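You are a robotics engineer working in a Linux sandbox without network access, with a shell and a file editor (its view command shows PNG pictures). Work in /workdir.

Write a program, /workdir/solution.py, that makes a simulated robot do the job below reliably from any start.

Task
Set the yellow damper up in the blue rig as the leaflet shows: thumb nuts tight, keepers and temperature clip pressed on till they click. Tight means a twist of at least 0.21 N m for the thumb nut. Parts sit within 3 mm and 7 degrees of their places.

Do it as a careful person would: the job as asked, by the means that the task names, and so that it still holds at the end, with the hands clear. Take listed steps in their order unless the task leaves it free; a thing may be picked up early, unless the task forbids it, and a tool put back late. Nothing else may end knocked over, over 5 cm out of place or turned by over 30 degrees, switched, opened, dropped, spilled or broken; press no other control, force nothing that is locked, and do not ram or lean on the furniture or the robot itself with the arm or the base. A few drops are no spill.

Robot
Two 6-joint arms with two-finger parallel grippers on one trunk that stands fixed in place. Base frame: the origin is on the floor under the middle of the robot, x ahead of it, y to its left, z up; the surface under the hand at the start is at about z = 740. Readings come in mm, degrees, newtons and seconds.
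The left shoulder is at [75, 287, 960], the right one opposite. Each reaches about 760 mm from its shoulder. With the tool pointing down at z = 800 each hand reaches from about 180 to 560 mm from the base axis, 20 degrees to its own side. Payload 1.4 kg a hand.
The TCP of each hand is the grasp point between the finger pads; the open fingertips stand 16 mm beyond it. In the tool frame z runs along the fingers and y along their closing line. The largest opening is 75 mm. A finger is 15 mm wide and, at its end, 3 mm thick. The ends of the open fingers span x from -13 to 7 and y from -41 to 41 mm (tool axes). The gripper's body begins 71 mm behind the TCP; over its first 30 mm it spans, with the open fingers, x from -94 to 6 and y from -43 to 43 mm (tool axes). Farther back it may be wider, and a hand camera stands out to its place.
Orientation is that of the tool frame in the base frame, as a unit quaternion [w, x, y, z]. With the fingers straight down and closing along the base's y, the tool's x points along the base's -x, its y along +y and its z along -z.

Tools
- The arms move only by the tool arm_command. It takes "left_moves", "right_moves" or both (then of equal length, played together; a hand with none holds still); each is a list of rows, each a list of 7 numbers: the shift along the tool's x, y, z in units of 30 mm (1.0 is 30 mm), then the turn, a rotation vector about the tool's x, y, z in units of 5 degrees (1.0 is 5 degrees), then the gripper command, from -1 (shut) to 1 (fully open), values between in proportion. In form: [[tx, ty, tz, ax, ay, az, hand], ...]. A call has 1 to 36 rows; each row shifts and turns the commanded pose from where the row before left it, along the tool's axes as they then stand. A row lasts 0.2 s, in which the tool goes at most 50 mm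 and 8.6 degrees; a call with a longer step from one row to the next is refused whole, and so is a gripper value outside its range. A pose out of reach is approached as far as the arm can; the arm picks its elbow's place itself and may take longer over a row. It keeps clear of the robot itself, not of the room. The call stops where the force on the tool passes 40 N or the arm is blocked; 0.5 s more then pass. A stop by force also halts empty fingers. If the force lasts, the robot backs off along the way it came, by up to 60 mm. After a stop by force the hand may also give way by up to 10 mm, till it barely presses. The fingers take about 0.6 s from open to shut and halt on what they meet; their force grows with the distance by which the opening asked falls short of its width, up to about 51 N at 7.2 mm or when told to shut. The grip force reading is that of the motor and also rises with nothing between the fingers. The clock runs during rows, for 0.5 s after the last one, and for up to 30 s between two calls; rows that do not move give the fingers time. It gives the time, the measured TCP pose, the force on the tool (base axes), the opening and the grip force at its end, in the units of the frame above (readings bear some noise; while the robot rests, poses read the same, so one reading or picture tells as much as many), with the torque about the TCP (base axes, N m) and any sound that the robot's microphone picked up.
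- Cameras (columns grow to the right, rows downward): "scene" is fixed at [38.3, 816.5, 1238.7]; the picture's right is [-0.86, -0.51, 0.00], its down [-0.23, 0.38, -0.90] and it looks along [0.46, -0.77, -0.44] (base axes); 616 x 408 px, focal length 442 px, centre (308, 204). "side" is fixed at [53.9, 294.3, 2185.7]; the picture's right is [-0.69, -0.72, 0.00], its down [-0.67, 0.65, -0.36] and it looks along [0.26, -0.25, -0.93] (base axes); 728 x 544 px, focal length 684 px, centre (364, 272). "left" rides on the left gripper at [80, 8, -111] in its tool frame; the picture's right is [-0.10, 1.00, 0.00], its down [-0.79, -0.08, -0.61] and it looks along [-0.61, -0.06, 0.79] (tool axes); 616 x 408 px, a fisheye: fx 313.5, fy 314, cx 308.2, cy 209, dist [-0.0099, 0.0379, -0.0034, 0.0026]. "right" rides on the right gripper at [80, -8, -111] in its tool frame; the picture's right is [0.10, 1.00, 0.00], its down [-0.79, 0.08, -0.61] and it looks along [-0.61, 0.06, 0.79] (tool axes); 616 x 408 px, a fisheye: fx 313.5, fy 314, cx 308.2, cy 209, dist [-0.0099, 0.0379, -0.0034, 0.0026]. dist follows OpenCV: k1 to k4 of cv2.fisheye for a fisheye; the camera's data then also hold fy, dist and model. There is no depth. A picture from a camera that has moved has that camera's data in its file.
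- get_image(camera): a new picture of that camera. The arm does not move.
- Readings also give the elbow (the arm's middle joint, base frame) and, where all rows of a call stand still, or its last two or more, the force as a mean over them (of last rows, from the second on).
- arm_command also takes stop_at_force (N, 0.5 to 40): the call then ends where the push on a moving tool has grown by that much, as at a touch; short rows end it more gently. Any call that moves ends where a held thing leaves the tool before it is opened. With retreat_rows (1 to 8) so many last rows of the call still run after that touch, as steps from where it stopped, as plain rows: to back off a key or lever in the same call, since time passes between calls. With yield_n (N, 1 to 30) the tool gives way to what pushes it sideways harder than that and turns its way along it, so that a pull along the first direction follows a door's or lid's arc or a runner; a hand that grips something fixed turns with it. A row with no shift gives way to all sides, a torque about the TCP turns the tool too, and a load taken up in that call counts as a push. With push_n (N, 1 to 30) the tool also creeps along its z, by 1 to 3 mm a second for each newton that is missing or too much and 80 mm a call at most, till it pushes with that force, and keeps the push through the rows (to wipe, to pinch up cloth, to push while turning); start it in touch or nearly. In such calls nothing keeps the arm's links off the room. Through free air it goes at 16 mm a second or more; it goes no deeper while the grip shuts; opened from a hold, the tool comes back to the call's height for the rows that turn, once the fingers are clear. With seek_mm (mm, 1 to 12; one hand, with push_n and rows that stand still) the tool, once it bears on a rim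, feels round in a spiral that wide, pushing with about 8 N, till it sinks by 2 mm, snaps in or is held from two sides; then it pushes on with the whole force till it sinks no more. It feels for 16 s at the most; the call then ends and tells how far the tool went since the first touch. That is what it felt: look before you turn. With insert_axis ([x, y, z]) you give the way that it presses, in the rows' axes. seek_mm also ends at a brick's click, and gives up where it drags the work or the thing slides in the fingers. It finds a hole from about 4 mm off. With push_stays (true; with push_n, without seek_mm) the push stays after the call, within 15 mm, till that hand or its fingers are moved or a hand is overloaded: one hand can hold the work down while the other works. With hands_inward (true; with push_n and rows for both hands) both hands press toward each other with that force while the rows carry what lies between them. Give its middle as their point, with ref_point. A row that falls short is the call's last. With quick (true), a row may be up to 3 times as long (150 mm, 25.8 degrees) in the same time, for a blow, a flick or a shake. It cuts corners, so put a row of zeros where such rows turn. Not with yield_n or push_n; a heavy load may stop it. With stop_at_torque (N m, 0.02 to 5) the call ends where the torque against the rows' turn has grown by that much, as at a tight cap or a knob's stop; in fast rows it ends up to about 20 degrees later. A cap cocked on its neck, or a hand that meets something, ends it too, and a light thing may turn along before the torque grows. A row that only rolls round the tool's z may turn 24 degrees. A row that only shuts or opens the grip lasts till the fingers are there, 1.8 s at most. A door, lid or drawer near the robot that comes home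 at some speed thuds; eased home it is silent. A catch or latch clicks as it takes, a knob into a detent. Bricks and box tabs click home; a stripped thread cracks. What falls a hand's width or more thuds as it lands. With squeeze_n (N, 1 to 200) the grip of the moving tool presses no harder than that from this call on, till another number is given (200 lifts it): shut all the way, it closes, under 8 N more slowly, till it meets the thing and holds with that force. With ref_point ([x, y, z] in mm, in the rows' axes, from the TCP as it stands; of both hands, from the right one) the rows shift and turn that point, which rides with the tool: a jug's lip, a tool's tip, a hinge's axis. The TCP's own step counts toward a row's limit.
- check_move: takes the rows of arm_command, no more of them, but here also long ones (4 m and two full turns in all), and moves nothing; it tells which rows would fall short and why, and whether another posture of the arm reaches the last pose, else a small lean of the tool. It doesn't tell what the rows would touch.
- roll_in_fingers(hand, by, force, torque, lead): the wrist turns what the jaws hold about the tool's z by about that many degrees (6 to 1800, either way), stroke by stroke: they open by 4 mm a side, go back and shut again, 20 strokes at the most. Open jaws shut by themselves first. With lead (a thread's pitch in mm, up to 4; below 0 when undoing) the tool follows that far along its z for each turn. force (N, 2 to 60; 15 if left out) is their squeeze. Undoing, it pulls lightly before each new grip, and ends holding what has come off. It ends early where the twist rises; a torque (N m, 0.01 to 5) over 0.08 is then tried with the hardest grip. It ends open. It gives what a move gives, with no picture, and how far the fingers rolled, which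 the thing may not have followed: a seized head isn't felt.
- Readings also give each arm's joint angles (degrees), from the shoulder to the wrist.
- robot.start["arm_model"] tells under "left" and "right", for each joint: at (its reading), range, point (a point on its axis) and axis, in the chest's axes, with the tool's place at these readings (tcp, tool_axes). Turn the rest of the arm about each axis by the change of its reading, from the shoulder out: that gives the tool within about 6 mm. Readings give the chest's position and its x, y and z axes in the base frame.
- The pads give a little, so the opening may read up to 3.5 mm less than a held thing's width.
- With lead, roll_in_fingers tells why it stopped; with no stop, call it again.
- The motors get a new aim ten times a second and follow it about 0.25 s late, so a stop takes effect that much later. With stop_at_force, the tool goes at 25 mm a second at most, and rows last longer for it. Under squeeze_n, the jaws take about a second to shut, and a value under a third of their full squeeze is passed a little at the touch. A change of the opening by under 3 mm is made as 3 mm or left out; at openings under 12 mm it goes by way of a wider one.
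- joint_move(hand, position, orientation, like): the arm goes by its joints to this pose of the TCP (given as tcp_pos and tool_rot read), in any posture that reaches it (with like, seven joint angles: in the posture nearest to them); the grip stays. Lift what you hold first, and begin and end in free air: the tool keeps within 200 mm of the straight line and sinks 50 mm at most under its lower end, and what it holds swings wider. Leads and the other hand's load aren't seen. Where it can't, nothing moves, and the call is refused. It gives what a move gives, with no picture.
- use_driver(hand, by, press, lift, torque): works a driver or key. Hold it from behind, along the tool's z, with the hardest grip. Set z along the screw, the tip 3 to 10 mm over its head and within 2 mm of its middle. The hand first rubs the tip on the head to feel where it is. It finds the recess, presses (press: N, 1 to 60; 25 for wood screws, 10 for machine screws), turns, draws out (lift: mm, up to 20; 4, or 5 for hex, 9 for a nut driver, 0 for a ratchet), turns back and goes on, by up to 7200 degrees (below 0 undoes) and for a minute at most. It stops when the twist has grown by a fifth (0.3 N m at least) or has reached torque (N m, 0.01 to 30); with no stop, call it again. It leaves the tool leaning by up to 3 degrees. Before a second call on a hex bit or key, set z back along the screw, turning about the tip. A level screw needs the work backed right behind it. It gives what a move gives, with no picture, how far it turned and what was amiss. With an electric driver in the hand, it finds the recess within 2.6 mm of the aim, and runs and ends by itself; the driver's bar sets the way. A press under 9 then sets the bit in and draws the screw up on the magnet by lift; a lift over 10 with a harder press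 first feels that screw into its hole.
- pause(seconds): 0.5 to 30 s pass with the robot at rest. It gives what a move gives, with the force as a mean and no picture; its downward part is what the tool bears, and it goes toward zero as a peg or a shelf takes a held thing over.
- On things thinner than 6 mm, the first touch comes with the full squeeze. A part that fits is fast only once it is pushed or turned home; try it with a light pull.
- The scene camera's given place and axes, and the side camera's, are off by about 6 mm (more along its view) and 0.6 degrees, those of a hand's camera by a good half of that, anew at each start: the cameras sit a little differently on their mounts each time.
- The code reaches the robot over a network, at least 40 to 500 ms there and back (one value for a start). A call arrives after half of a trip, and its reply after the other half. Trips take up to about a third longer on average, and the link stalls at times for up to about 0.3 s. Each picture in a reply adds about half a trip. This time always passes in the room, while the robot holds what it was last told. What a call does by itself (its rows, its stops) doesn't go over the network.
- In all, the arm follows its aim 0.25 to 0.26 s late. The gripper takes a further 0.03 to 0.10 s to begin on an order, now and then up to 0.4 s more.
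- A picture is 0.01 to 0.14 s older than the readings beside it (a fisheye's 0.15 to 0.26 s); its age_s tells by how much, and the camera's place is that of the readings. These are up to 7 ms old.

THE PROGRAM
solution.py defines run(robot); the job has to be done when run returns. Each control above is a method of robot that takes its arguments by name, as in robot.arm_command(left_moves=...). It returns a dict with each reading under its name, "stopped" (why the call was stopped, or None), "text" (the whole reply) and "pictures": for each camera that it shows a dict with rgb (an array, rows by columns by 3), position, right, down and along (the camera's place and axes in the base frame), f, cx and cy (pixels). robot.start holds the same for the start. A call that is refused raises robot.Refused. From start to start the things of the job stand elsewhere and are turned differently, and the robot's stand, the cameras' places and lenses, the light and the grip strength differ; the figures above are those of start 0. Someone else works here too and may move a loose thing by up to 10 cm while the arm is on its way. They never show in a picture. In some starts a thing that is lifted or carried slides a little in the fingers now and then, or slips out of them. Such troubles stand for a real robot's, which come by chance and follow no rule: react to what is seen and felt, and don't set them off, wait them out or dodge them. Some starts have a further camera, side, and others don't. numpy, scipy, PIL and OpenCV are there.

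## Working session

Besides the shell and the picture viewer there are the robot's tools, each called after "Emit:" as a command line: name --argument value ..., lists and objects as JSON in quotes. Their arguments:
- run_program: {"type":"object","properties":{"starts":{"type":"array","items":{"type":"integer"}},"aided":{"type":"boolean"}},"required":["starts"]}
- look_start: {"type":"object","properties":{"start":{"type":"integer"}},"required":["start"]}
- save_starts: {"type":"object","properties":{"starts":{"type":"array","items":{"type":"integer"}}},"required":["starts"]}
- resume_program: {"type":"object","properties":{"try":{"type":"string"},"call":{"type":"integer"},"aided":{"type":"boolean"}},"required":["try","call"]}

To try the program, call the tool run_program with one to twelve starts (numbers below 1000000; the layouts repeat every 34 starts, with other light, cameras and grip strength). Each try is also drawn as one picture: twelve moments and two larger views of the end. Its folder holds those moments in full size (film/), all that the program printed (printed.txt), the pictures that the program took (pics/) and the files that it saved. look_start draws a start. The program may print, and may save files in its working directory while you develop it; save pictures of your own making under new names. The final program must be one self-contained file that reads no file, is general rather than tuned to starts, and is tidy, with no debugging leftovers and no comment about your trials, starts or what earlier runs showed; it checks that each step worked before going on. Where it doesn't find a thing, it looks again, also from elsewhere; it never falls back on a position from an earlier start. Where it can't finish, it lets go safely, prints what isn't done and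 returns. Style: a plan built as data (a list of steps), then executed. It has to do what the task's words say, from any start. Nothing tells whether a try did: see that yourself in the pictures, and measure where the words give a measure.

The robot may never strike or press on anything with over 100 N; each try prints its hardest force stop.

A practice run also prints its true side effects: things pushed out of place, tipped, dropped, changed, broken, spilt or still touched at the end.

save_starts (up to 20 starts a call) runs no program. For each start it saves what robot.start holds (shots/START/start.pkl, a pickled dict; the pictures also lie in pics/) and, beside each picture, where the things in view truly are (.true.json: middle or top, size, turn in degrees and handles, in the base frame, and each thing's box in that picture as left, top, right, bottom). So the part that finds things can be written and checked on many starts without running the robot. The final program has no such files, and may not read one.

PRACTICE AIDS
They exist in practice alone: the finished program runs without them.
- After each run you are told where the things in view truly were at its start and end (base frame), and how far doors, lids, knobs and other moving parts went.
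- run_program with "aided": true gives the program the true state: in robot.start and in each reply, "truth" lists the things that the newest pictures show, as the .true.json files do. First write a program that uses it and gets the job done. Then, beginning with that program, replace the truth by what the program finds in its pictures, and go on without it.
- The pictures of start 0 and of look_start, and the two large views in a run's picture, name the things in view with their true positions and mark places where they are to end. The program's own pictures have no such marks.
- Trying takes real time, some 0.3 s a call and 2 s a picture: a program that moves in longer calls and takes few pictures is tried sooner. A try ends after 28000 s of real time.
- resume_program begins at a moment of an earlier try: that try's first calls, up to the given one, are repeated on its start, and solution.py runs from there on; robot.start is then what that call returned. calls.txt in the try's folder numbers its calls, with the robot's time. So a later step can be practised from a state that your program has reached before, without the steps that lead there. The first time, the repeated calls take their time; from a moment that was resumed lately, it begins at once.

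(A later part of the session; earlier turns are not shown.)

View /workdir/v/s0.png

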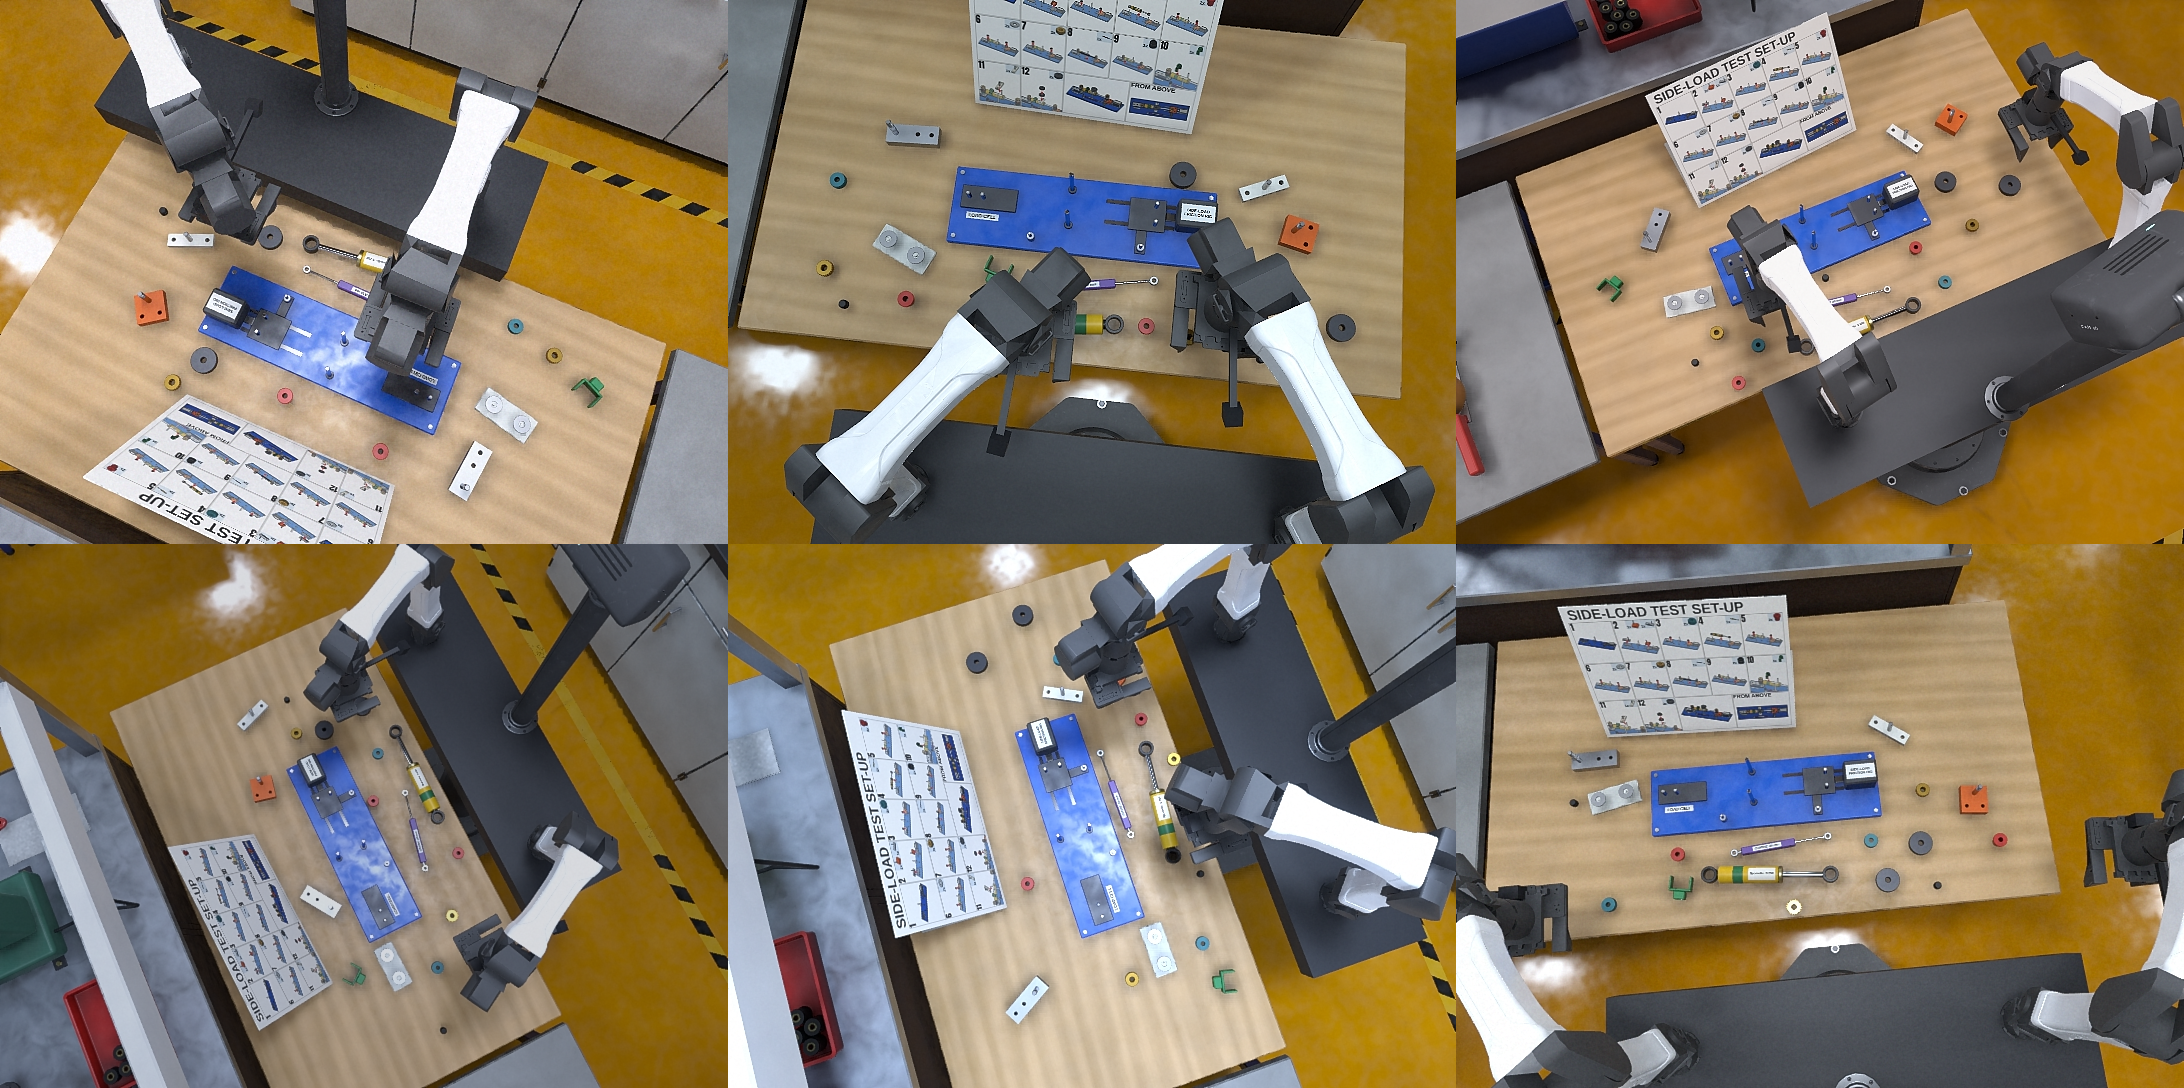

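```bash
cd /workdir; python3 -c "
import pickle,json
for i in range(40):
    d=pickle.load(open(f'shots/{i}/start.pkl','rb'))
    P=d['pictures']
    print(i,list(P), d['left_tcp_pos'],d['right_tcp_pos'],P['scene']['position'],P['scene']['f'],P.get('side',{}).get('position'), d['chest position'], P['left']['f'],P['left']['cx'],P['left']['dist'][1])
"
python3 -c "
import json,glob,collections,numpy as np
D=collections.defaultdict(list)
for i in range(34):
    seen={}
    for f in glob.glob(f'shots/{i}/pics/*.true.json'):
        for t in json.load(open(f))['things']:
            seen[(t['name'],tuple(t['centre']))]=t
    for t in seen.values(): D[t['name']].append(t['centre']+t['size']+[t['yaw'],t['tilt']])
np.set_printoptions(suppress=True,linewidth=200)
for k,v in D.items():
    v=np.array(v); print(k,len(v),v.min(0),v.max(0))
print(np.array(D['test damper'])[:,[0,1,6]].tolist())
print(np.array(D['stroke sensor'])[:,[0,1,6]].tolist())
"
```

```text
0 ['scene', 'right', 'left', 'side'] [255.5, 90.8, 1000.8] [252.9, -478.7, 999.0] [  38.3  816.5 1238.7] 442.5 [  53.9  294.3 2185.7] [0.1, -0.0, 959.9] 313.5 308.2 0.0379
1 ['scene', 'right', 'left', 'side'] [323.5, 302.4, 999.3] [269.5, -17.0, 1000.7] [ -35.9 1048.7 1262.9] 443.0 [ 562.9  320.2 1871.6] [0.1, 0.2, 960.1] 313.5 308.2 0.0379
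2 ['scene', 'right', 'left', 'side'] [243.8, 119.5, 1030.2] [307.0, -126.2, 1000.3] [ 185.1 1006.8 1147.2] 477.4 [ 221.8   35.2 1916.4] [-0.1, -0.1, 960.1] 313.5 308.2 0.0379
3 ['scene', 'right', 'left', 'side'] [247.5, 342.5, 998.6] [397.2, -304.3, 883.7] [  19.7 1131.3 1214.1] 560.5 [ -81.1  417.  2238.1] [0.1, 0.1, 960.0] 313.5 308.2 0.0379
4 ['scene', 'right', 'left', 'side'] [273.8, 448.1, 996.5] [286.4, -170.8, 999.3] [  98.9 -855.  1170.7] 550.9 [ 531.9  314.8 2279.9] [-0.1, -0.0, 960.2] 313.5 308.2 0.0379
5 ['scene', 'right', 'left', 'side'] [260.6, 91.8, 999.5] [328.2, -222.3, 999.2] [  27.8 -952.6 1167.6] 548.1 [ 514.   139.9 1906.9] [0.1, -0.0, 960.1] 313.5 308.2 0.0379
6 ['scene', 'right', 'left', 'side'] [252.5, 478.9, 995.9] [272.6, -445.5, 997.8] [ -43.3  912.3 1108.4] 560.5 [ 202.9   40.3 1910.4] [-0.1, 0.1, 959.9] 313.5 308.2 0.0379
7 ['scene', 'right', 'left', 'side'] [295.2, 152.6, 1000.0] [260.8, -83.1, 1000.0] [  50.8  956.5 1324.5] 435.9 [ 126.6   31.7 1897.2] [-0.1, 0.1, 959.8] 313.5 308.2 0.0379
8 ['scene', 'right', 'left', 'side'] [313.7, 238.2, 1000.1] [267.5, -46.9, 1000.9] [  15.6 1006.4 1150.9] 542.8 [ 643.5  -65.2 1843. ] [-0.0, -0.0, 960.1] 313.5 308.2 0.0379
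9 ['scene', 'right', 'left', 'side'] [285.3, 424.3, 998.7] [286.4, -170.4, 999.8] [ 200.7 -940.1 1218.7] 517.2 [ 467.6 -300.  2254.9] [-0.0, 0.0, 960.0] 313.5 308.2 0.0379
10 ['scene', 'right', 'left', 'side'] [266.9, 50.7, 1001.3] [297.4, -147.5, 1000.0] [  -69.9 -1214.3  1273.7] 560.5 [ 654.3  -63.1 1883.8] [-0.0, 0.0, 960.1] 313.5 308.2 0.0379
11 ['scene', 'right', 'left', 'side'] [308.6, 130.3, 1000.5] [301.3, -142.8, 999.4] [ 137.2 -858.6 1169.1] 448.7 [ 695.4  -57.  1860.7] [-0.1, -0.1, 959.9] 313.5 308.2 0.0379
12 ['scene', 'right', 'left', 'side'] [237.8, 492.0, 1023.4] [282.8, -429.4, 997.9] [  11.6 1268.4 1245.2] 560.5 [ 308.7  346.4 1863.3] [-0.1, -0.1, 959.9] 313.5 308.2 0.0379
13 ['scene', 'right', 'left', 'side'] [271.9, 449.9, 996.5] [304.7, -131.9, 1000.5] [    2.5 -1272.6  1152.4] 560.5 [  76.1 -369.9 2221.2] [0.1, -0.1, 960.0] 313.5 308.2 0.0379
14 ['scene', 'right', 'left', 'side'] [307.1, 124.6, 1000.6] [261.3, -79.5, 999.8] [ 182.7 -876.9 1184.6] 441.7 [ 234.3  -37.9 1901.9] [0.2, 0.1, 959.9] 313.5 308.2 0.0379
15 ['scene', 'right', 'left', 'side'] [287.6, 170.2, 999.8] [280.7, -430.9, 997.5] [ 270.9 1003.7 1091.6] 545.5 [ 249.3  138.7 1923. ] [-0.0, -0.1, 960.0] 313.5 308.2 0.0379
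16 ['scene', 'right', 'left', 'side'] [299.2, 152.0, 999.6] [285.9, -169.1, 1027.2] [ 201.8  982.3 1144.7] 560.5 [ 817.2  244.8 2174.7] [0.1, 0.1, 959.9] 313.5 308.2 0.0379
17 ['scene', 'right', 'left', 'side'] [297.2, 147.0, 1001.0] [260.5, -88.6, 999.7] [ 100.2 -808.8 1320.8] 421.6 [ 844.7   25.1 2168.4] [0.1, 0.0, 959.8] 313.5 308.2 0.0379
18 ['scene', 'right', 'left', 'side'] [324.5, 227.7, 1000.2] [278.7, -437.4, 997.3] [ 291.9 1001.4 1307.3] 439.5 [  21.6  294.5 2219. ] [-0.1, -0.1, 960.3] 313.5 308.2 0.0379
19 ['scene', 'right', 'left', 'side'] [315.0, 237.0, 999.7] [269.0, -33.4, 1000.8] [ 197.4 1073.4 1268.4] 434.0 [ 502.7  301.4 1899.7] [0.0, -0.0, 960.0] 313.5 308.2 0.0379
20 ['scene', 'right', 'left', 'side'] [257.3, 466.6, 996.5] [307.8, -125.5, 1000.2] [ 663.3 1305.6 1439.5] 560.5 [ -18.2  237.8 1892.6] [-0.0, 0.1, 959.9] 313.5 308.2 0.0379
21 ['scene', 'right', 'left', 'side'] [283.9, 179.9, 1023.1] [263.2, -79.3, 1000.0] [ 232.5 -846.7 1155.8] 459.2 [ 766.6   38.9 2227.3] [0.1, 0.2, 959.9] 313.5 308.2 0.0379
22 ['scene', 'right', 'left', 'side'] [284.0, 427.9, 997.6] [279.4, -182.1, 999.7] [ 245.4 -845.9 1210.8] 435.5 [ 655.    -3.9 1877.1] [0.2, 0.0, 960.1] 313.5 308.2 0.0379
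23 ['scene', 'right', 'left', 'side'] [342.2, 275.4, 999.7] [295.5, -409.2, 999.8] [  78.  1062.7 1092.8] 551.5 [ 152.3  179.3 1932. ] [-0.0, -0.1, 959.9] 313.5 308.2 0.0379
24 ['scene', 'right', 'left', 'side'] [280.1, 181.7, 1000.0] [293.2, -413.4, 996.8] [   20.  -1207.3  1177.1] 560.5 [ -70.5   70.1 2210.3] [0.0, -0.1, 960.1] 313.5 308.2 0.0379
25 ['scene', 'right', 'left', 'side'] [283.0, 179.4, 999.6] [274.0, -445.8, 997.6] [-114.  1624.7 1364.9] 560.5 [ 245.9  285.9 1887.3] [0.0, 0.1, 960.0] 313.5 308.2 0.0379
26 ['scene', 'right', 'left', 'side'] [308.9, 121.9, 1001.0] [255.8, -94.8, 1000.1] [ -28.4 1342.4 1440.2] 560.5 [ 457.9  135.1 1941.8] [0.1, 0.1, 960.1] 313.5 308.2 0.0379
27 ['scene', 'right', 'left', 'side'] [291.6, 164.0, 999.4] [261.1, -71.6, 1000.8] [ 123.8  929.4 1209. ] 446.8 [ 605.3  -36.2 1864.4] [-0.1, -0.0, 960.2] 313.5 308.2 0.0379
28 ['scene', 'right', 'left', 'side'] [298.3, 150.6, 1000.2] [268.4, -454.7, 996.3] [  39.9  869.5 1311.3] 444.8 [ 192.7  328.5 1856.8] [-0.0, 0.1, 959.9] 313.5 308.2 0.0379
29 ['scene', 'right', 'left', 'side'] [265.6, 68.8, 1000.9] [329.5, -216.7, 999.8] [ 286.3  896.2 1244.2] 441.3 [ 201.8  199.1 1857.9] [0.0, -0.1, 960.0] 313.5 308.2 0.0379
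30 ['scene', 'right', 'left', 'side'] [298.3, 259.3, 999.5] [265.6, -53.4, 1000.7] [ 125.3 -795.4 1246.9] 476.5 [ 758.9  118.4 1886.4] [0.3, 0.0, 959.9] 313.5 308.2 0.0379
31 ['scene', 'right', 'left', 'side'] [320.5, 233.9, 999.2] [264.7, -58.1, 1000.4] [  53.1  963.7 1255.2] 510.0 [ -37.7  223.6 2165.6] [0.2, 0.1, 960.1] 313.5 308.2 0.0379
32 ['scene', 'right', 'left', 'side'] [291.9, 162.9, 1000.2] [310.7, -121.8, 1000.1] [  28.8  966.  1189.6] 516.1 [ 691.     8.3 1888.7] [0.1, -0.0, 959.9] 313.5 308.2 0.0379
33 ['scene', 'right', 'left', 'side'] [313.5, 243.2, 999.5] [293.9, -409.3, 998.6] [ 153.5 1080.5 1187.1] 486.6 [  33.8  470.  2209.5] [-0.2, -0.2, 959.9] 313.5 308.2 0.0379
34 ['scene', 'right', 'left', 'side'] [307.3, 124.7, 1001.0] [252.9, -477.6, 998.9] [ 237.1  876.  1270.4] 418.8 [ 205.6  129.1 1894.3] [0.1, 0.0, 960.0] 313.5 308.2 0.0379
35 ['scene', 'right', 'left', 'side'] [203.9, 511.0, 1016.6] [266.4, -46.7, 1000.7] [ 135.4 -697.1 1170.3] 510.1 [ 109.2   31.3 1861.4] [0.1, -0.0, 960.0] 313.5 308.2 0.0379
36 ['scene', 'right', 'left', 'side'] [295.9, 155.1, 999.7] [257.7, -90.4, 999.5] [  85.8 1258.1 1458.3] 560.5 [  47.9  207.  2225.4] [-0.1, 0.0, 960.0] 313.5 308.2 0.0379
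37 ['scene', 'right', 'left', 'side'] [316.8, 359.6, 999.8] [269.2, 4.1, 1000.2] [-177.6 1040.1 1234.8] 560.5 [ 506.   470.5 1907.9] [0.0, 0.1, 960.0] 313.5 308.2 0.0379
38 ['scene', 'right', 'left', 'side'] [273.3, 447.9, 997.3] [281.7, -178.1, 999.5] [ -36.  1017.7 1248.9] 523.9 [ 159.3  289.3 1933.8] [-0.1, 0.1, 960.1] 313.5 308.2 0.0379
39 ['scene', 'right', 'left', 'side'] [256.5, 95.4, 999.8] [288.1, -171.3, 998.9] [ 104.7 -998.5 1080.8] 536.2 [ 230.3   44.6 1912.4] [-0.1, -0.1, 959.9] 313.5 308.2 0.0379
load cell 34 [ 263.  101.  775.   98.   36.   71. -179.    0.] [722. 644. 775.  98.  36.  71. 176.   0.]
crosshead block 34 [ 273. -446.  775.   59.   56.   71. -179.    0.] [ 781. -129.  775.   59.   56.   71.  174.    0.]
test damper 34 [ 212.  -68.  758.  284.   36.   36. -105.    0.] [428. 266. 758. 284.  36.  36.  96.   0.]
eye spacer 68 [ 200. -405.  746.   30.   30.   12. -176.    0.] [739. 585. 746.  30.  30.  12. 179.   0.]
eye bush 68 [ 200. -397.  753.   29.   29.   27. -178.    0.] [722. 597. 753.  29.  29.  27. 174.   0.]
eye washer 68 [ 284.  193.  760.   32.   32.    3. -117.    0.] [590. 565. 760.  32.  32.   3. -56.   0.]
load weight 68 [ 193. -537.  747.   50.   50.   14. -176.    0.] [760. -22. 747.  50.  50.  14. 180.   0.]
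stroke sensor 34 [ 269.  -67.  748.  216.   16.   16. -103.    0.] [586. 228. 748. 216.  16.  16.  99.   0.]
load saddle 34 [ 238. -446.  762.   26.   92.   45. -173.    0.] [723. -62. 762.  26.  92.  45. 171.   0.]
thumb nut 68 [ 199. -445.  748.   30.   30.   16. -175.    0.] [680. 582. 748.  30.  30.  16. 179.   0.]
sensor keeper 34 [ 220.   48.  747.   16.   16.   15. -163.    0.] [717. 585. 747.  16.  16.  15. 166.   0.]
[[298.0, -68.0, -89.0], [212.0, 187.0, -84.0], [344.0, 127.0, 96.0], [221.0, 187.0, -92.0], [227.0, -5.0, -92.0], [312.0, -5.0, -96.0], [372.0, 131.0, -95.0], [263.0, 76.0, -91.0], [278.0, 255.0, -90.0], [250.0, -24.0, -90.0], [258.0, -36.0, -94.0], [245.0, 35.0, -95.0], [385.0, 137.0, 75.0], [318.0, 74.0, -88.0], [329.0, -11.0, 88.0], [428.0, -20.0, -100.0], [242.0, 81.0, -105.0], [242.0, 266.0, 85.0], [285.0, 44.0, -85.0], [343.0, 135.0, -85.0], [215.0, 38.0, -86.0], [219.0, 129.0, -69.0], [301.0, 39.0, -89.0], [252.0, 130.0, -90.0], [269.0, 48.0, 90.0], [330.0, 27.0, -88.0], [267.0, 126.0, -89.0], [265.0, 98.0, -85.0], [300.0, 55.0, 94.0], [263.0, 8.0, -92.0], [272.0, 210.0, -91.0], [251.0, 121.0, -90.0], [328.0, 50.0, -93.0], [297.0, 177.0, -90.0]]
[[350.0, -67.0, -88.0], [277.0, 175.0, -91.0], [427.0, 37.0, -80.0], [291.0, 195.0, -99.0], [295.0, 123.0, -102.0], [399.0, -56.0, -89.0], [435.0, 104.0, -85.0], [346.0, 142.0, -90.0], [351.0, 121.0, -78.0], [329.0, -19.0, -78.0], [332.0, 39.0, 82.0], [336.0, 81.0, -99.0], [466.0, 80.0, -92.0], [378.0, 37.0, -93.0], [396.0, 75.0, 79.0], [510.0, 85.0, 85.0], [341.0, 49.0, -91.0], [344.0, -32.0, -78.0], [373.0, 169.0, 88.0], [586.0, 228.0, -88.0], [269.0, 119.0, -89.0], [320.0, 130.0, -90.0], [350.0, 23.0, 87.0], [335.0, 98.0, -97.0], [339.0, 11.0, -103.0], [419.0, 168.0, -93.0], [340.0, 156.0, -86.0],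 [333.0, 66.0, -98.0], [397.0, 101.0, -91.0], [335.0, -48.0, 99.0], [321.0, 108.0, -88.0], [316.0, 119.0, -89.0], [393.0, 118.0, 92.0], [352.0, -27.0, -89.0]]
```

```bash
cd /workdir; cat > lib_cam.py <<'E'
import numpy as np, cv2
def project(cam, P):
    P=np.asarray(P,float)
    d=P-np.asarray(cam['position'])
    x=d@np.asarray(cam['right']); y=d@np.asarray(cam['down']); z=d@np.asarray(cam['along'])
    if cam.get('model')=='fisheye':
        r=np.hypot(x,y); th=np.arctan2(r,z); k=cam['dist']; t2=th*th
        td=th*(1+t2*(k[0]+t2*(k[1]+t2*(k[2]+t2*k[3]))))
        s=td/np.maximum(r,1e-9)
        return np.stack([cam['cx']+cam['f']*s*x, cam['cy']+cam['fy']*s*y],-1)
    return np.stack([cam['cx']+cam['f']*x/z, cam['cy']+cam['f']*y/z],-1)
def ortho(cam, img, x0,x1,y0,y1,z,res):
    xs=np.arange(x1,x0,-res); ys=np.arange(y1,y0,-res)
    X,Y=np.meshgrid(xs,ys,indexing='ij')
    uv=project(cam,np.stack([X,Y,np.full_like(X,z,dtype=float)],-1)).astype(np.float32)
    return cv2.remap(img,uv[...,0],uv[...,1],cv2.INTER_CUBIC)
E
python3 -c "
import cv2, numpy as np, pickle
from lib_cam import *
out=[]
for i in range(36):
    c=pickle.load(open(f'shots/{i}/start.pkl','rb'))['pictures']['side']
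    o=ortho(c,c['rgb'][...,::-1].copy(),100,900,-700,700,745,2.8)
    cv2.putText(o,str(i),(5,20),0,0.7,(0,0,255),2)
    out.append(o)
for k in range(2):
    o=out[18*k:18*k+18]
    cv2.imwrite(f'v/o{k}.png',np.vstack([np.hstack(o[j*3:j*3+3]) for j in range(6)]))
"
```

```text
(no output)
```

View /workdir/v/o0.png

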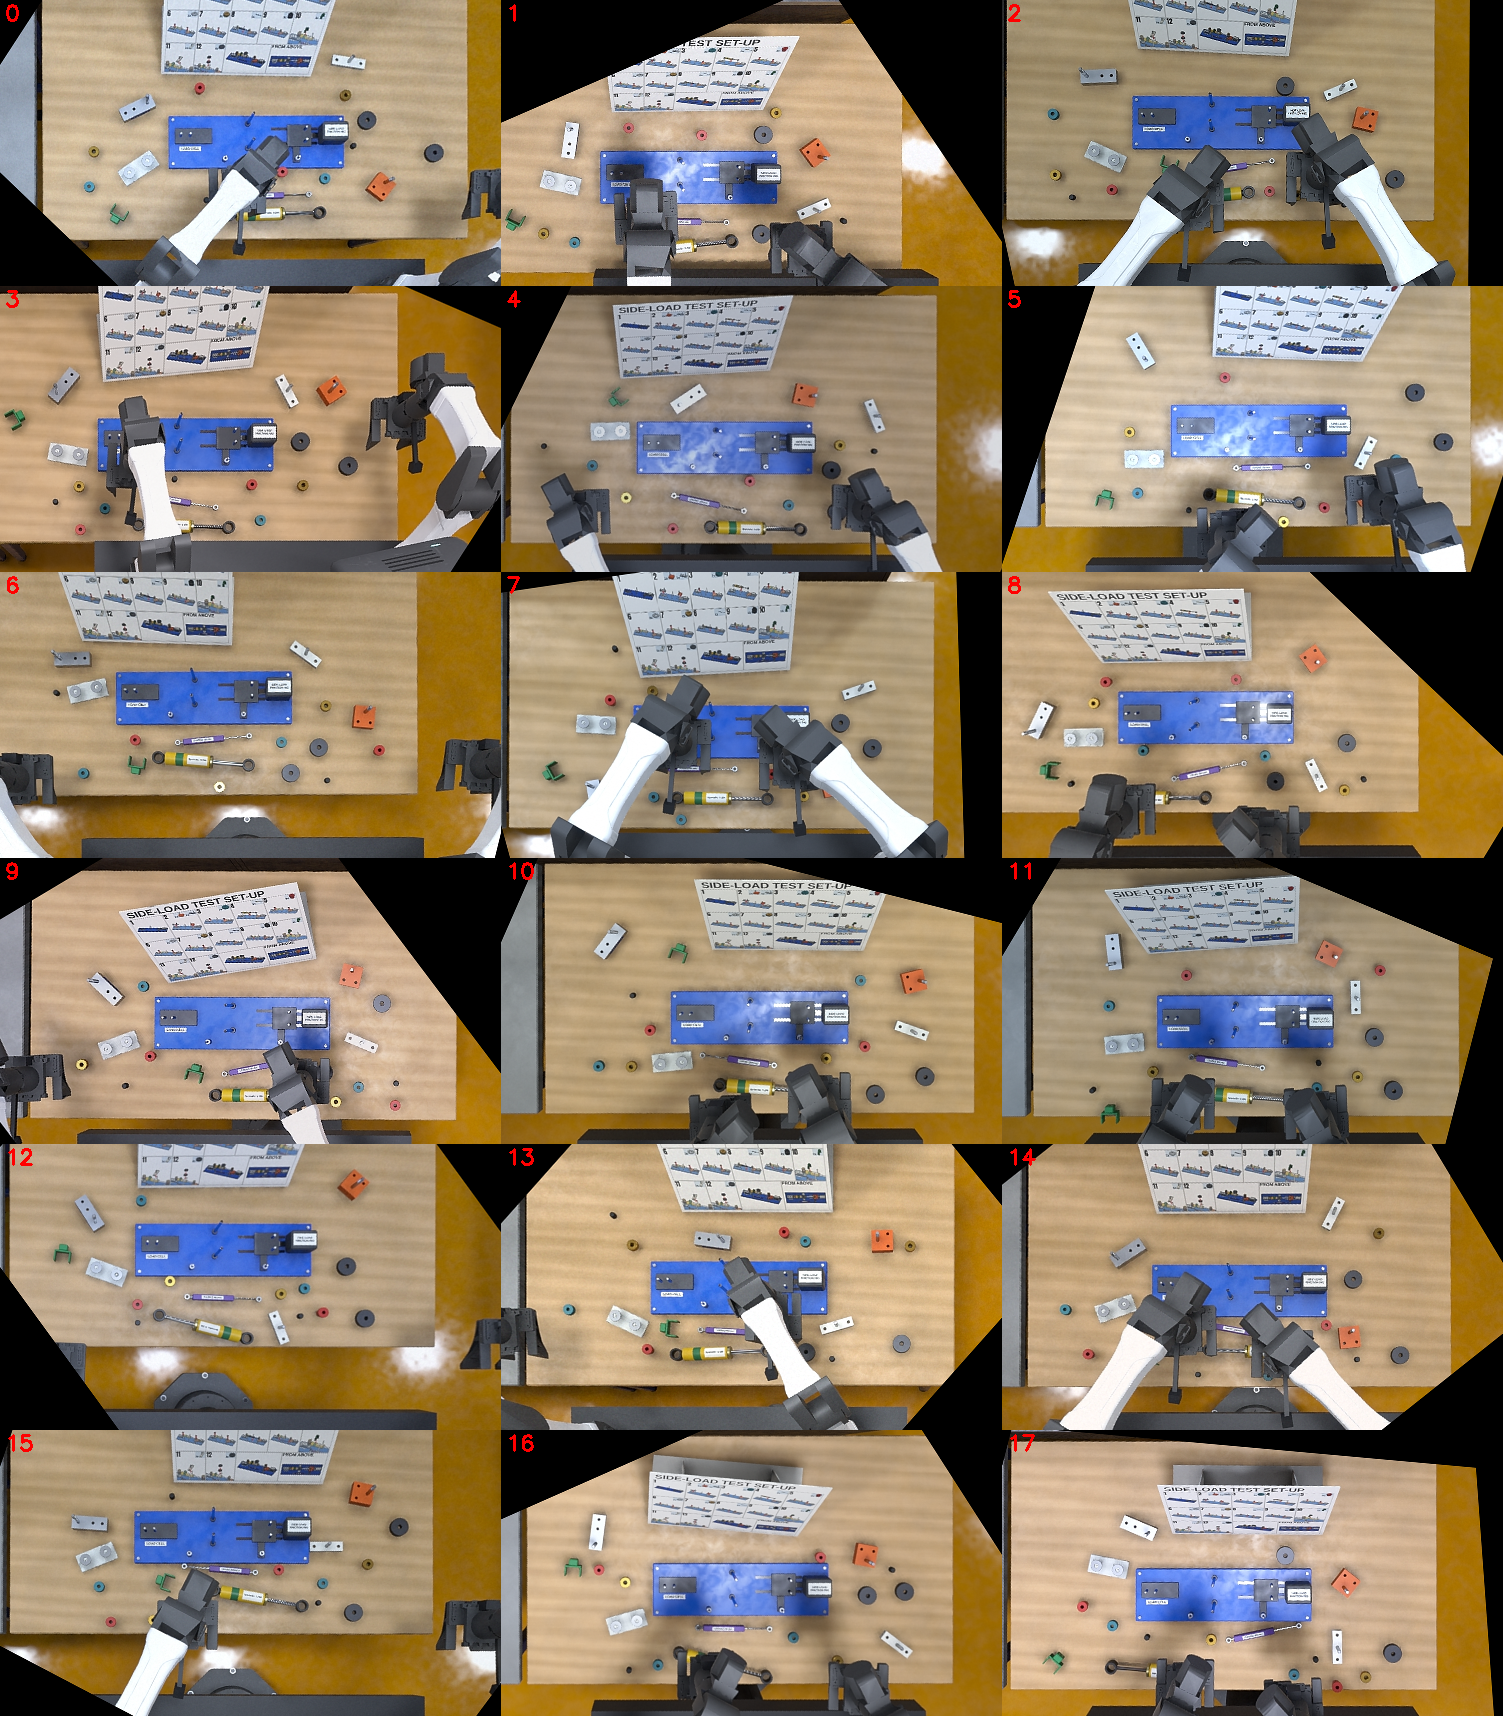

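View /workdir/v/o1.png

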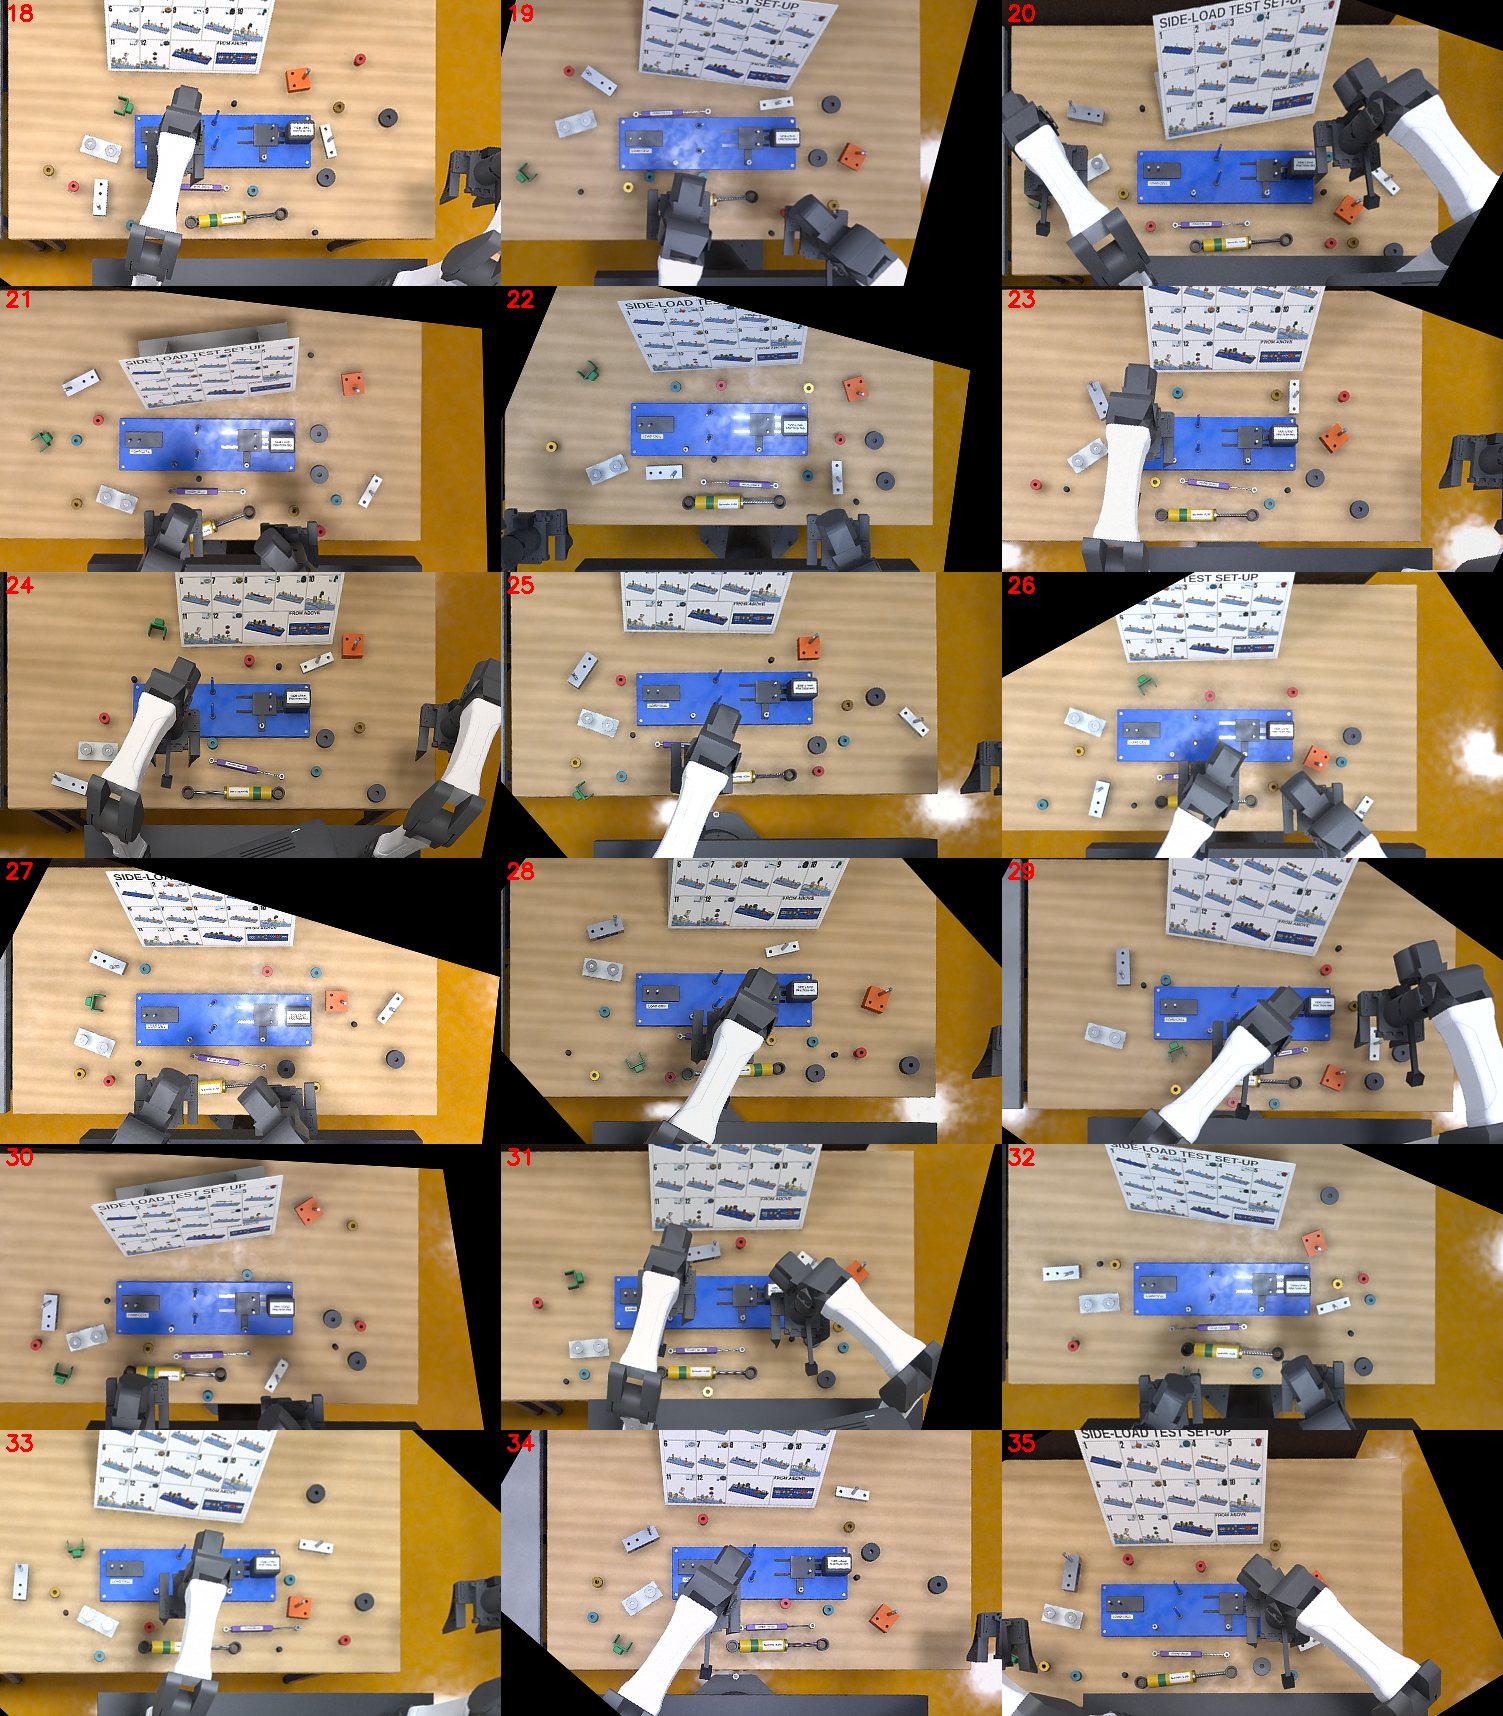

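```bash
cd /workdir; cat > solution.py <<'E'
import numpy as np, pickle, os, sys, time
from scipy.spatial.transform import Rotation as Rot
def pose(r,h):
    q=r[h+'_tool_rot']
    return np.array(r[h+'_tcp_pos']), Rot.from_quat([q[1],q[2],q[3],q[0]]).as_matrix()
DOWN=np.diag([-1.,1,-1])
def rows_to(p0,R0,p1,R1,g,step=35,ang=6):
    rv=Rot.from_matrix(R0.T@R1).as_rotvec()
    n=int(max(1,np.ceil(np.linalg.norm(p1-p0)/step),np.ceil(np.degrees(np.linalg.norm(rv))/ang)))
    rows=[];R=R0
    for i in range(n):
        rows.append(list(R.T@(p1-p0)/n/30)+list(np.degrees(rv)/n/5)+[g])
        R=R@Rot.from_rotvec(rv/n).as_matrix()
    return rows
def run(robot):
    print(os.getcwd(), os.listdir('.'), sys.version, os.path.exists('/workdir/lib_cam.py'), __file__ if '__file__' in globals() else None, os.cpu_count())
    print([a for a in dir(robot) if not a.startswith('_')])
    r=robot.start
    print(r.get('truth'))
    h='left'
    p,R=pose(r,h)
    log=[]
    def go(p1,R1):
        nonlocal p,R,r
        t=time.time()
        r=robot.arm_command(left_moves=rows_to(p,R,np.array(p1,float),R1,1))
        p,R=np.array(p1,float),R1
        q,Q=pose(r,h)
        print('cmd',p,'got',q-p,np.degrees(Rot.from_matrix(Q@R.T).as_rotvec()).round(2),r['stopped'],list(r['pictures']),round(time.time()-t,2))
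        log.append(r)
    def pitch(a): return Rot.from_euler('y',-a,degrees=True).as_matrix()@DOWN
    go([400,100,950],pitch(0))
    print(r['text'])
    for y in (160,60,-40,-120):
        for x,z,a in ((630,900,20),(670,950,25),(690,1000,25)):
            go([x,y,z],pitch(a))
            log.append(robot.get_image(camera='left'))
    print(log[-1]['text'], list(log[-1]))
    pickle.dump(log,open('log.pkl','wb'))
E
```

```text
(no output)
```

Emit:
run_program --starts '[0]' --aided true

```text
start 0: the program ran to its end; ended at 18 s after 25 calls; force stops 0; side effects: none; picture: runs/003_start0/film.png
truly, at the start (base frame, mm): load cell middle [594.0, 312.0, 775.0], turned -65.0 degrees; crosshead block middle [373.0, -368.0, 775.0], turned 142.0 degrees; test damper middle [298.0, -68.0, 758.0], turned -89.0 degrees; eye spacer middle [378.0, 448.0, 746.0], turned 140.0 degrees; eye bush middle [646.0, 138.0, 753.0], turned 30.0 degrees; eye washer middle [413.0, 335.0, 760.0], turned -57.0 degrees; load weight middle [560.0, -331.0, 747.0], turned 106.0 degrees; eye spacer middle [398.0, -213.0, 746.0], turned -94.0 degrees; eye bush middle [413.0, -89.0, 753.0], turned -24.0 degrees; eye washer middle [446.0, 285.0, 760.0], turned -57.0 degrees; load weight middle [468.0, -519.0, 747.0], turned 161.0 degrees; stroke sensor middle [350.0, -67.0, 748.0], turned -88.0 degrees; load saddle middle [723.0, -280.0, 762.0], turned 171.0 degrees; thumb nut middle [474.0, 434.0, 748.0], turned 126.0 degrees; sensor keeper middle [339.0, 119.0, 747.0], turned -66.0 degrees; thumb nut middle [629.0, -270.0, 748.0], turned 53.0 degrees
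truly, at the end (base frame, mm): load cell middle [594.0, 312.0, 775.0], turned -65.0 degrees; crosshead block middle [373.0, -368.0, 775.0], turned 142.0 degrees; test damper middle [298.0, -68.0, 758.0], turned -89.0 degrees; eye spacer middle [378.0, 448.0, 746.0], turned 140.0 degrees; eye bush middle [646.0, 138.0, 753.0], turned 30.0 degrees; eye washer middle [413.0, 335.0, 760.0], turned -57.0 degrees; load weight middle [560.0, -331.0, 747.0], turned 106.0 degrees; eye spacer middle [398.0, -213.0, 746.0], turned -94.0 degrees; eye bush middle [413.0, -90.0, 753.0], turned -24.0 degrees; eye washer middle [446.0, 285.0, 760.0], turned -57.0 degrees; load weight middle [468.0, -519.0, 747.0], turned 161.0 degrees; stroke sensor middle [350.0, -67.0, 748.0], turned -88.0 degrees; load saddle middle [723.0, -280.0, 762.0], turned 171.0 degrees; thumb nut middle [474.0, 434.0, 748.0], turned 126.0 degrees; sensor keeper middle [339.0, 119.0, 747.0], turned -66.0 degrees; thumb nut middle [629.0, -270.0, 748.0], turned 53.0 degrees
40.0, 756.0]}, {'name': 'load saddle', 'centre': [723.0, -280.0, 762.0], 'size': [26.0, 92.0, 45.0], 'yaw': 171.0, 'tilt': 0, 'foot_top_z': [740.0, 785.0]}, {'name': 'thumb nut', 'centre': [474.0, 434.0, 748.0], 'size': [30.0, 30.0, 16.0], 'yaw': 126.0, 'tilt': 0, 'foot_top_z': [740.0, 756.0]}, {'name': 'sensor keeper', 'centre': [339.0, 119.0, 747.0], 'size': [16.0, 16.0, 15.0], 'yaw': -66.0, 'tilt': 0, 'foot_top_z': [740.0, 755.0]}, {'name': 'thumb nut', 'centre': [629.0, -270.0, 748.0], 'size': [30.0, 30.0, 16.0], 'yaw': 53.0, 'tilt': 0, 'foot_top_z': [740.0, 756.0]}]
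cmd [400. 100. 950.] got [-3.4 -2.8  1.3] [-0.8  -0.46  0.69] None [] 1.01
time_s: 1.6
left_tcp_pos: [396.6, 97.2, 951.3]
left_tool_rot: [0.004, -0.006, 1.0, -0.007]
left_ft_force: [-3.5, 1.4, -2.1]
left_wrist_torque: [-0.05, 0.06, 0.04]
left_grip_width: 75.0
left_finger_force: 0.1
left_joint angles: [27.8, 36.4, 0.0, 63.0, 79.9, 89.5, 28.5]
left_elbow: [215.9, 218.1, 1173.0]
right_tcp_pos: [253.0, -478.7, 999.0]
right_tool_rot: [-0.002, 0.003, 1.0, -0.005]
right_ft_force: [-0.1, -0.6, -0.1]
right_wrist_torque: [0.03, -0.02, -0.01]
right_grip_width: 75.0
right_finger_force: 0.1
right_joint angles: [-36.7, 5.2, 0.0, 94.9, 79.6, 90.6, -36.3]
right_elbow: [95.1, -325.9, 1223.0]
left joints allow a turn about the tool's z of: [150.0, -90.0]
chest position: [0.2, -0.0, 959.9]
chest axes: [[1.0, 0.0, -0.0001], [0.0, 1.0, 0.0], [0.0001, 0.0, 1.0]]
cmd [630. 160. 900.] got [-97.5 -28.4  27.1] [-1.3   7.26  0.12] None [] 1.12
cmd [670. 160. 950.] got [-134.5  -29.1  -21.6] [-1.530e+00  1.156e+01  1.000e-02] None [] 0.56
cmd [ 690.  160. 1000.] got [-157.3  -27.9  -72.2] [-1.2  12.26  0.09] None [] 0.53
cmd [630.  60. 900.] got [-179.7  -21.1  -65.5] [ 0.45 14.15 -1.2 ] None [] 0.97
cmd [670.  60. 950.] got [-158.2  -35.2  -56.6] [-3.2   9.6   0.11] None [] 0.69
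cmd [ 690.   60. 1000.] got [-186.2  -30.  -110.7] [-1.64e+00  1.19e+01 -1.00e-02] None [] 0.5
cmd [630. -40. 900.] got [-206.1  -17.7  -96.1] [ 0.41 12.43 -0.98] None [] 0.94
cmd [670. -40. 950.] got [-231.   -30.8 -131.5] [-1.86 14.9  -0.65] None [] 0.59
cmd [ 690.  -40. 1000.] got [-253.4  -27.6 -181.8] [-1.18 15.6  -0.5 ] None [] 0.49
cmd [ 630. -120.  900.] got [-245.5   13.2 -132.9] [ 0.59 13.93 -0.71] None [] 0.84
cmd [ 670. -120.  950.] got [-280.9    9.  -176.7] [-0.55 17.89 -0.71] None [] 0.52
cmd [ 690. -120. 1000.] got [-300.6    9.3 -227.2] [-0.57 17.89 -0.6 ] None [] 0.64
taken ['stopped', 'text', 'taken', 'truth', 'pictures']
```

```bash
cd /workdir; ls -R runs | head -60; head -c 1500 runs/003_start0/printed.txt; echo; head -30 runs/003_start0/calls.txt; ls
```

```text
runs:
003_start0

runs/003_start0:
calls.txt
film
film.png
log.pkl
pics
printed.txt
solution.py

runs/003_start0/film:
00_0s.png
01_0s.png
02_6s.png
03_6s.png
04_6s.png
05_12s.png
06_12s.png
07_17s.png
08_17s.png
09_17s.png
10_18s.png
11_18s.png

runs/003_start0/pics:
000_left.json
000_left.png
000_right.json
000_right.png
000_scene.json
000_scene.png
000_side.json
000_side.png
003_left.json
003_left.png
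005_left.json
005_left.png
008_left.json
008_left.png
010_left.json
010_left.png
012_left.json
012_left.png
014_left.json
014_left.png
017_left.json
017_left.png
019_left.json
019_left.png
021_left.json
021_left.png
023_left.json
023_left.png
025_left.json
025_left.png
028_left.json
028_left.png
/workdir/runs/003_start0 ['.link', 'solution.py', 'printed.txt', 'pics'] 3.13.15 (main, Aug  5 2026, 12:25:43) [GCC 15.3.0] True solution.py 2
['Refused', 'start']
[{'name': 'load cell', 'centre': [594.0, 312.0, 775.0], 'size': [98.0, 36.0, 71.0], 'yaw': -65.0, 'tilt': 0, 'foot_top_z': [740.0, 811.0]}, {'name': 'crosshead block', 'centre': [373.0, -368.0, 775.0], 'size': [59.0, 56.0, 71.0], 'yaw': 142.0, 'tilt': 0, 'foot_top_z': [740.0, 811.0]}, {'name': 'test damper', 'centre': [298.0, -68.0, 758.0], 'size': [284.0, 36.0, 36.0], 'yaw': -89.0, 'tilt': 0, 'foot_top_z': [740.0, 776.0]}, {'name': 'eye spacer', 'centre': [378.0, 448.0, 746.0], 'size': [30.0, 30.0, 12.0], 'yaw': 140.0, 'tilt': 0, 'foot_top_z': [740.0, 752.0]}, {'name': 'eye bush', 'centre': [646.0, 138.0, 753.0], 'size': [29.0, 29.0, 27.0], 'yaw': 30.0, 'tilt': 0, 'foot_top_z': [740.0, 767.0]}, {'name': 'eye washer', 'centre': [413.0, 335.0, 760.0], 'size': [32.0, 32.0, 3.0], 'yaw': -57.0, 'tilt': 0, 'foot_top_z': [759.0, 762.0]}, {'name': 'load weight', 'centre': [560.0, -331.0, 747.0], 'size': [50.0, 50.0, 14.0], 'yaw': 106.0, 'tilt': 0, 'foot_top_z': [740.0, 754.0]}, {'name': 'eye spacer', 'centre': [398.0, -213.0, 746.0], 'size': [30.0, 30.0, 12.0], 'yaw': -94.0, 'tilt': 0, 'foot_top_z': [740.0, 752.0]}, {'name': 'eye bush', 'centre': [413.0, -89.0, 753.0], 'size': [29.0, 29.0, 27.0], 'yaw': -24.0, 'tilt': 0, 'foot_top_z': [740.0, 767.0]}, {'name': 'eye washer', 'centre': [446.0, 285.0, 760.0], 'size': [32.0, 
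1 1.6 s arm_command
2 3.5 s arm_command
3 3.6 s get_image
4 4.6 s arm_command
5 4.7 s get_image
6 5.6 s arm_command
7 5.7 s get_image
8 7.5 s arm_command
9 7.6 s get_image
10 8.8 s arm_command
11 9.0 s get_image
12 9.9 s arm_command
13 10.0 s get_image
14 11.7 s arm_command
15 11.8 s get_image
16 12.9 s arm_command
17 13.1 s get_image
18 14.0 s arm_command
19 14.2 s get_image
20 15.6 s arm_command
21 15.8 s get_image
22 16.7 s arm_command
23 16.8 s get_image
24 17.7 s arm_command
25 17.8 s get_image
lib_cam.py
pics
runs
shots
solution.py
start0
v
```

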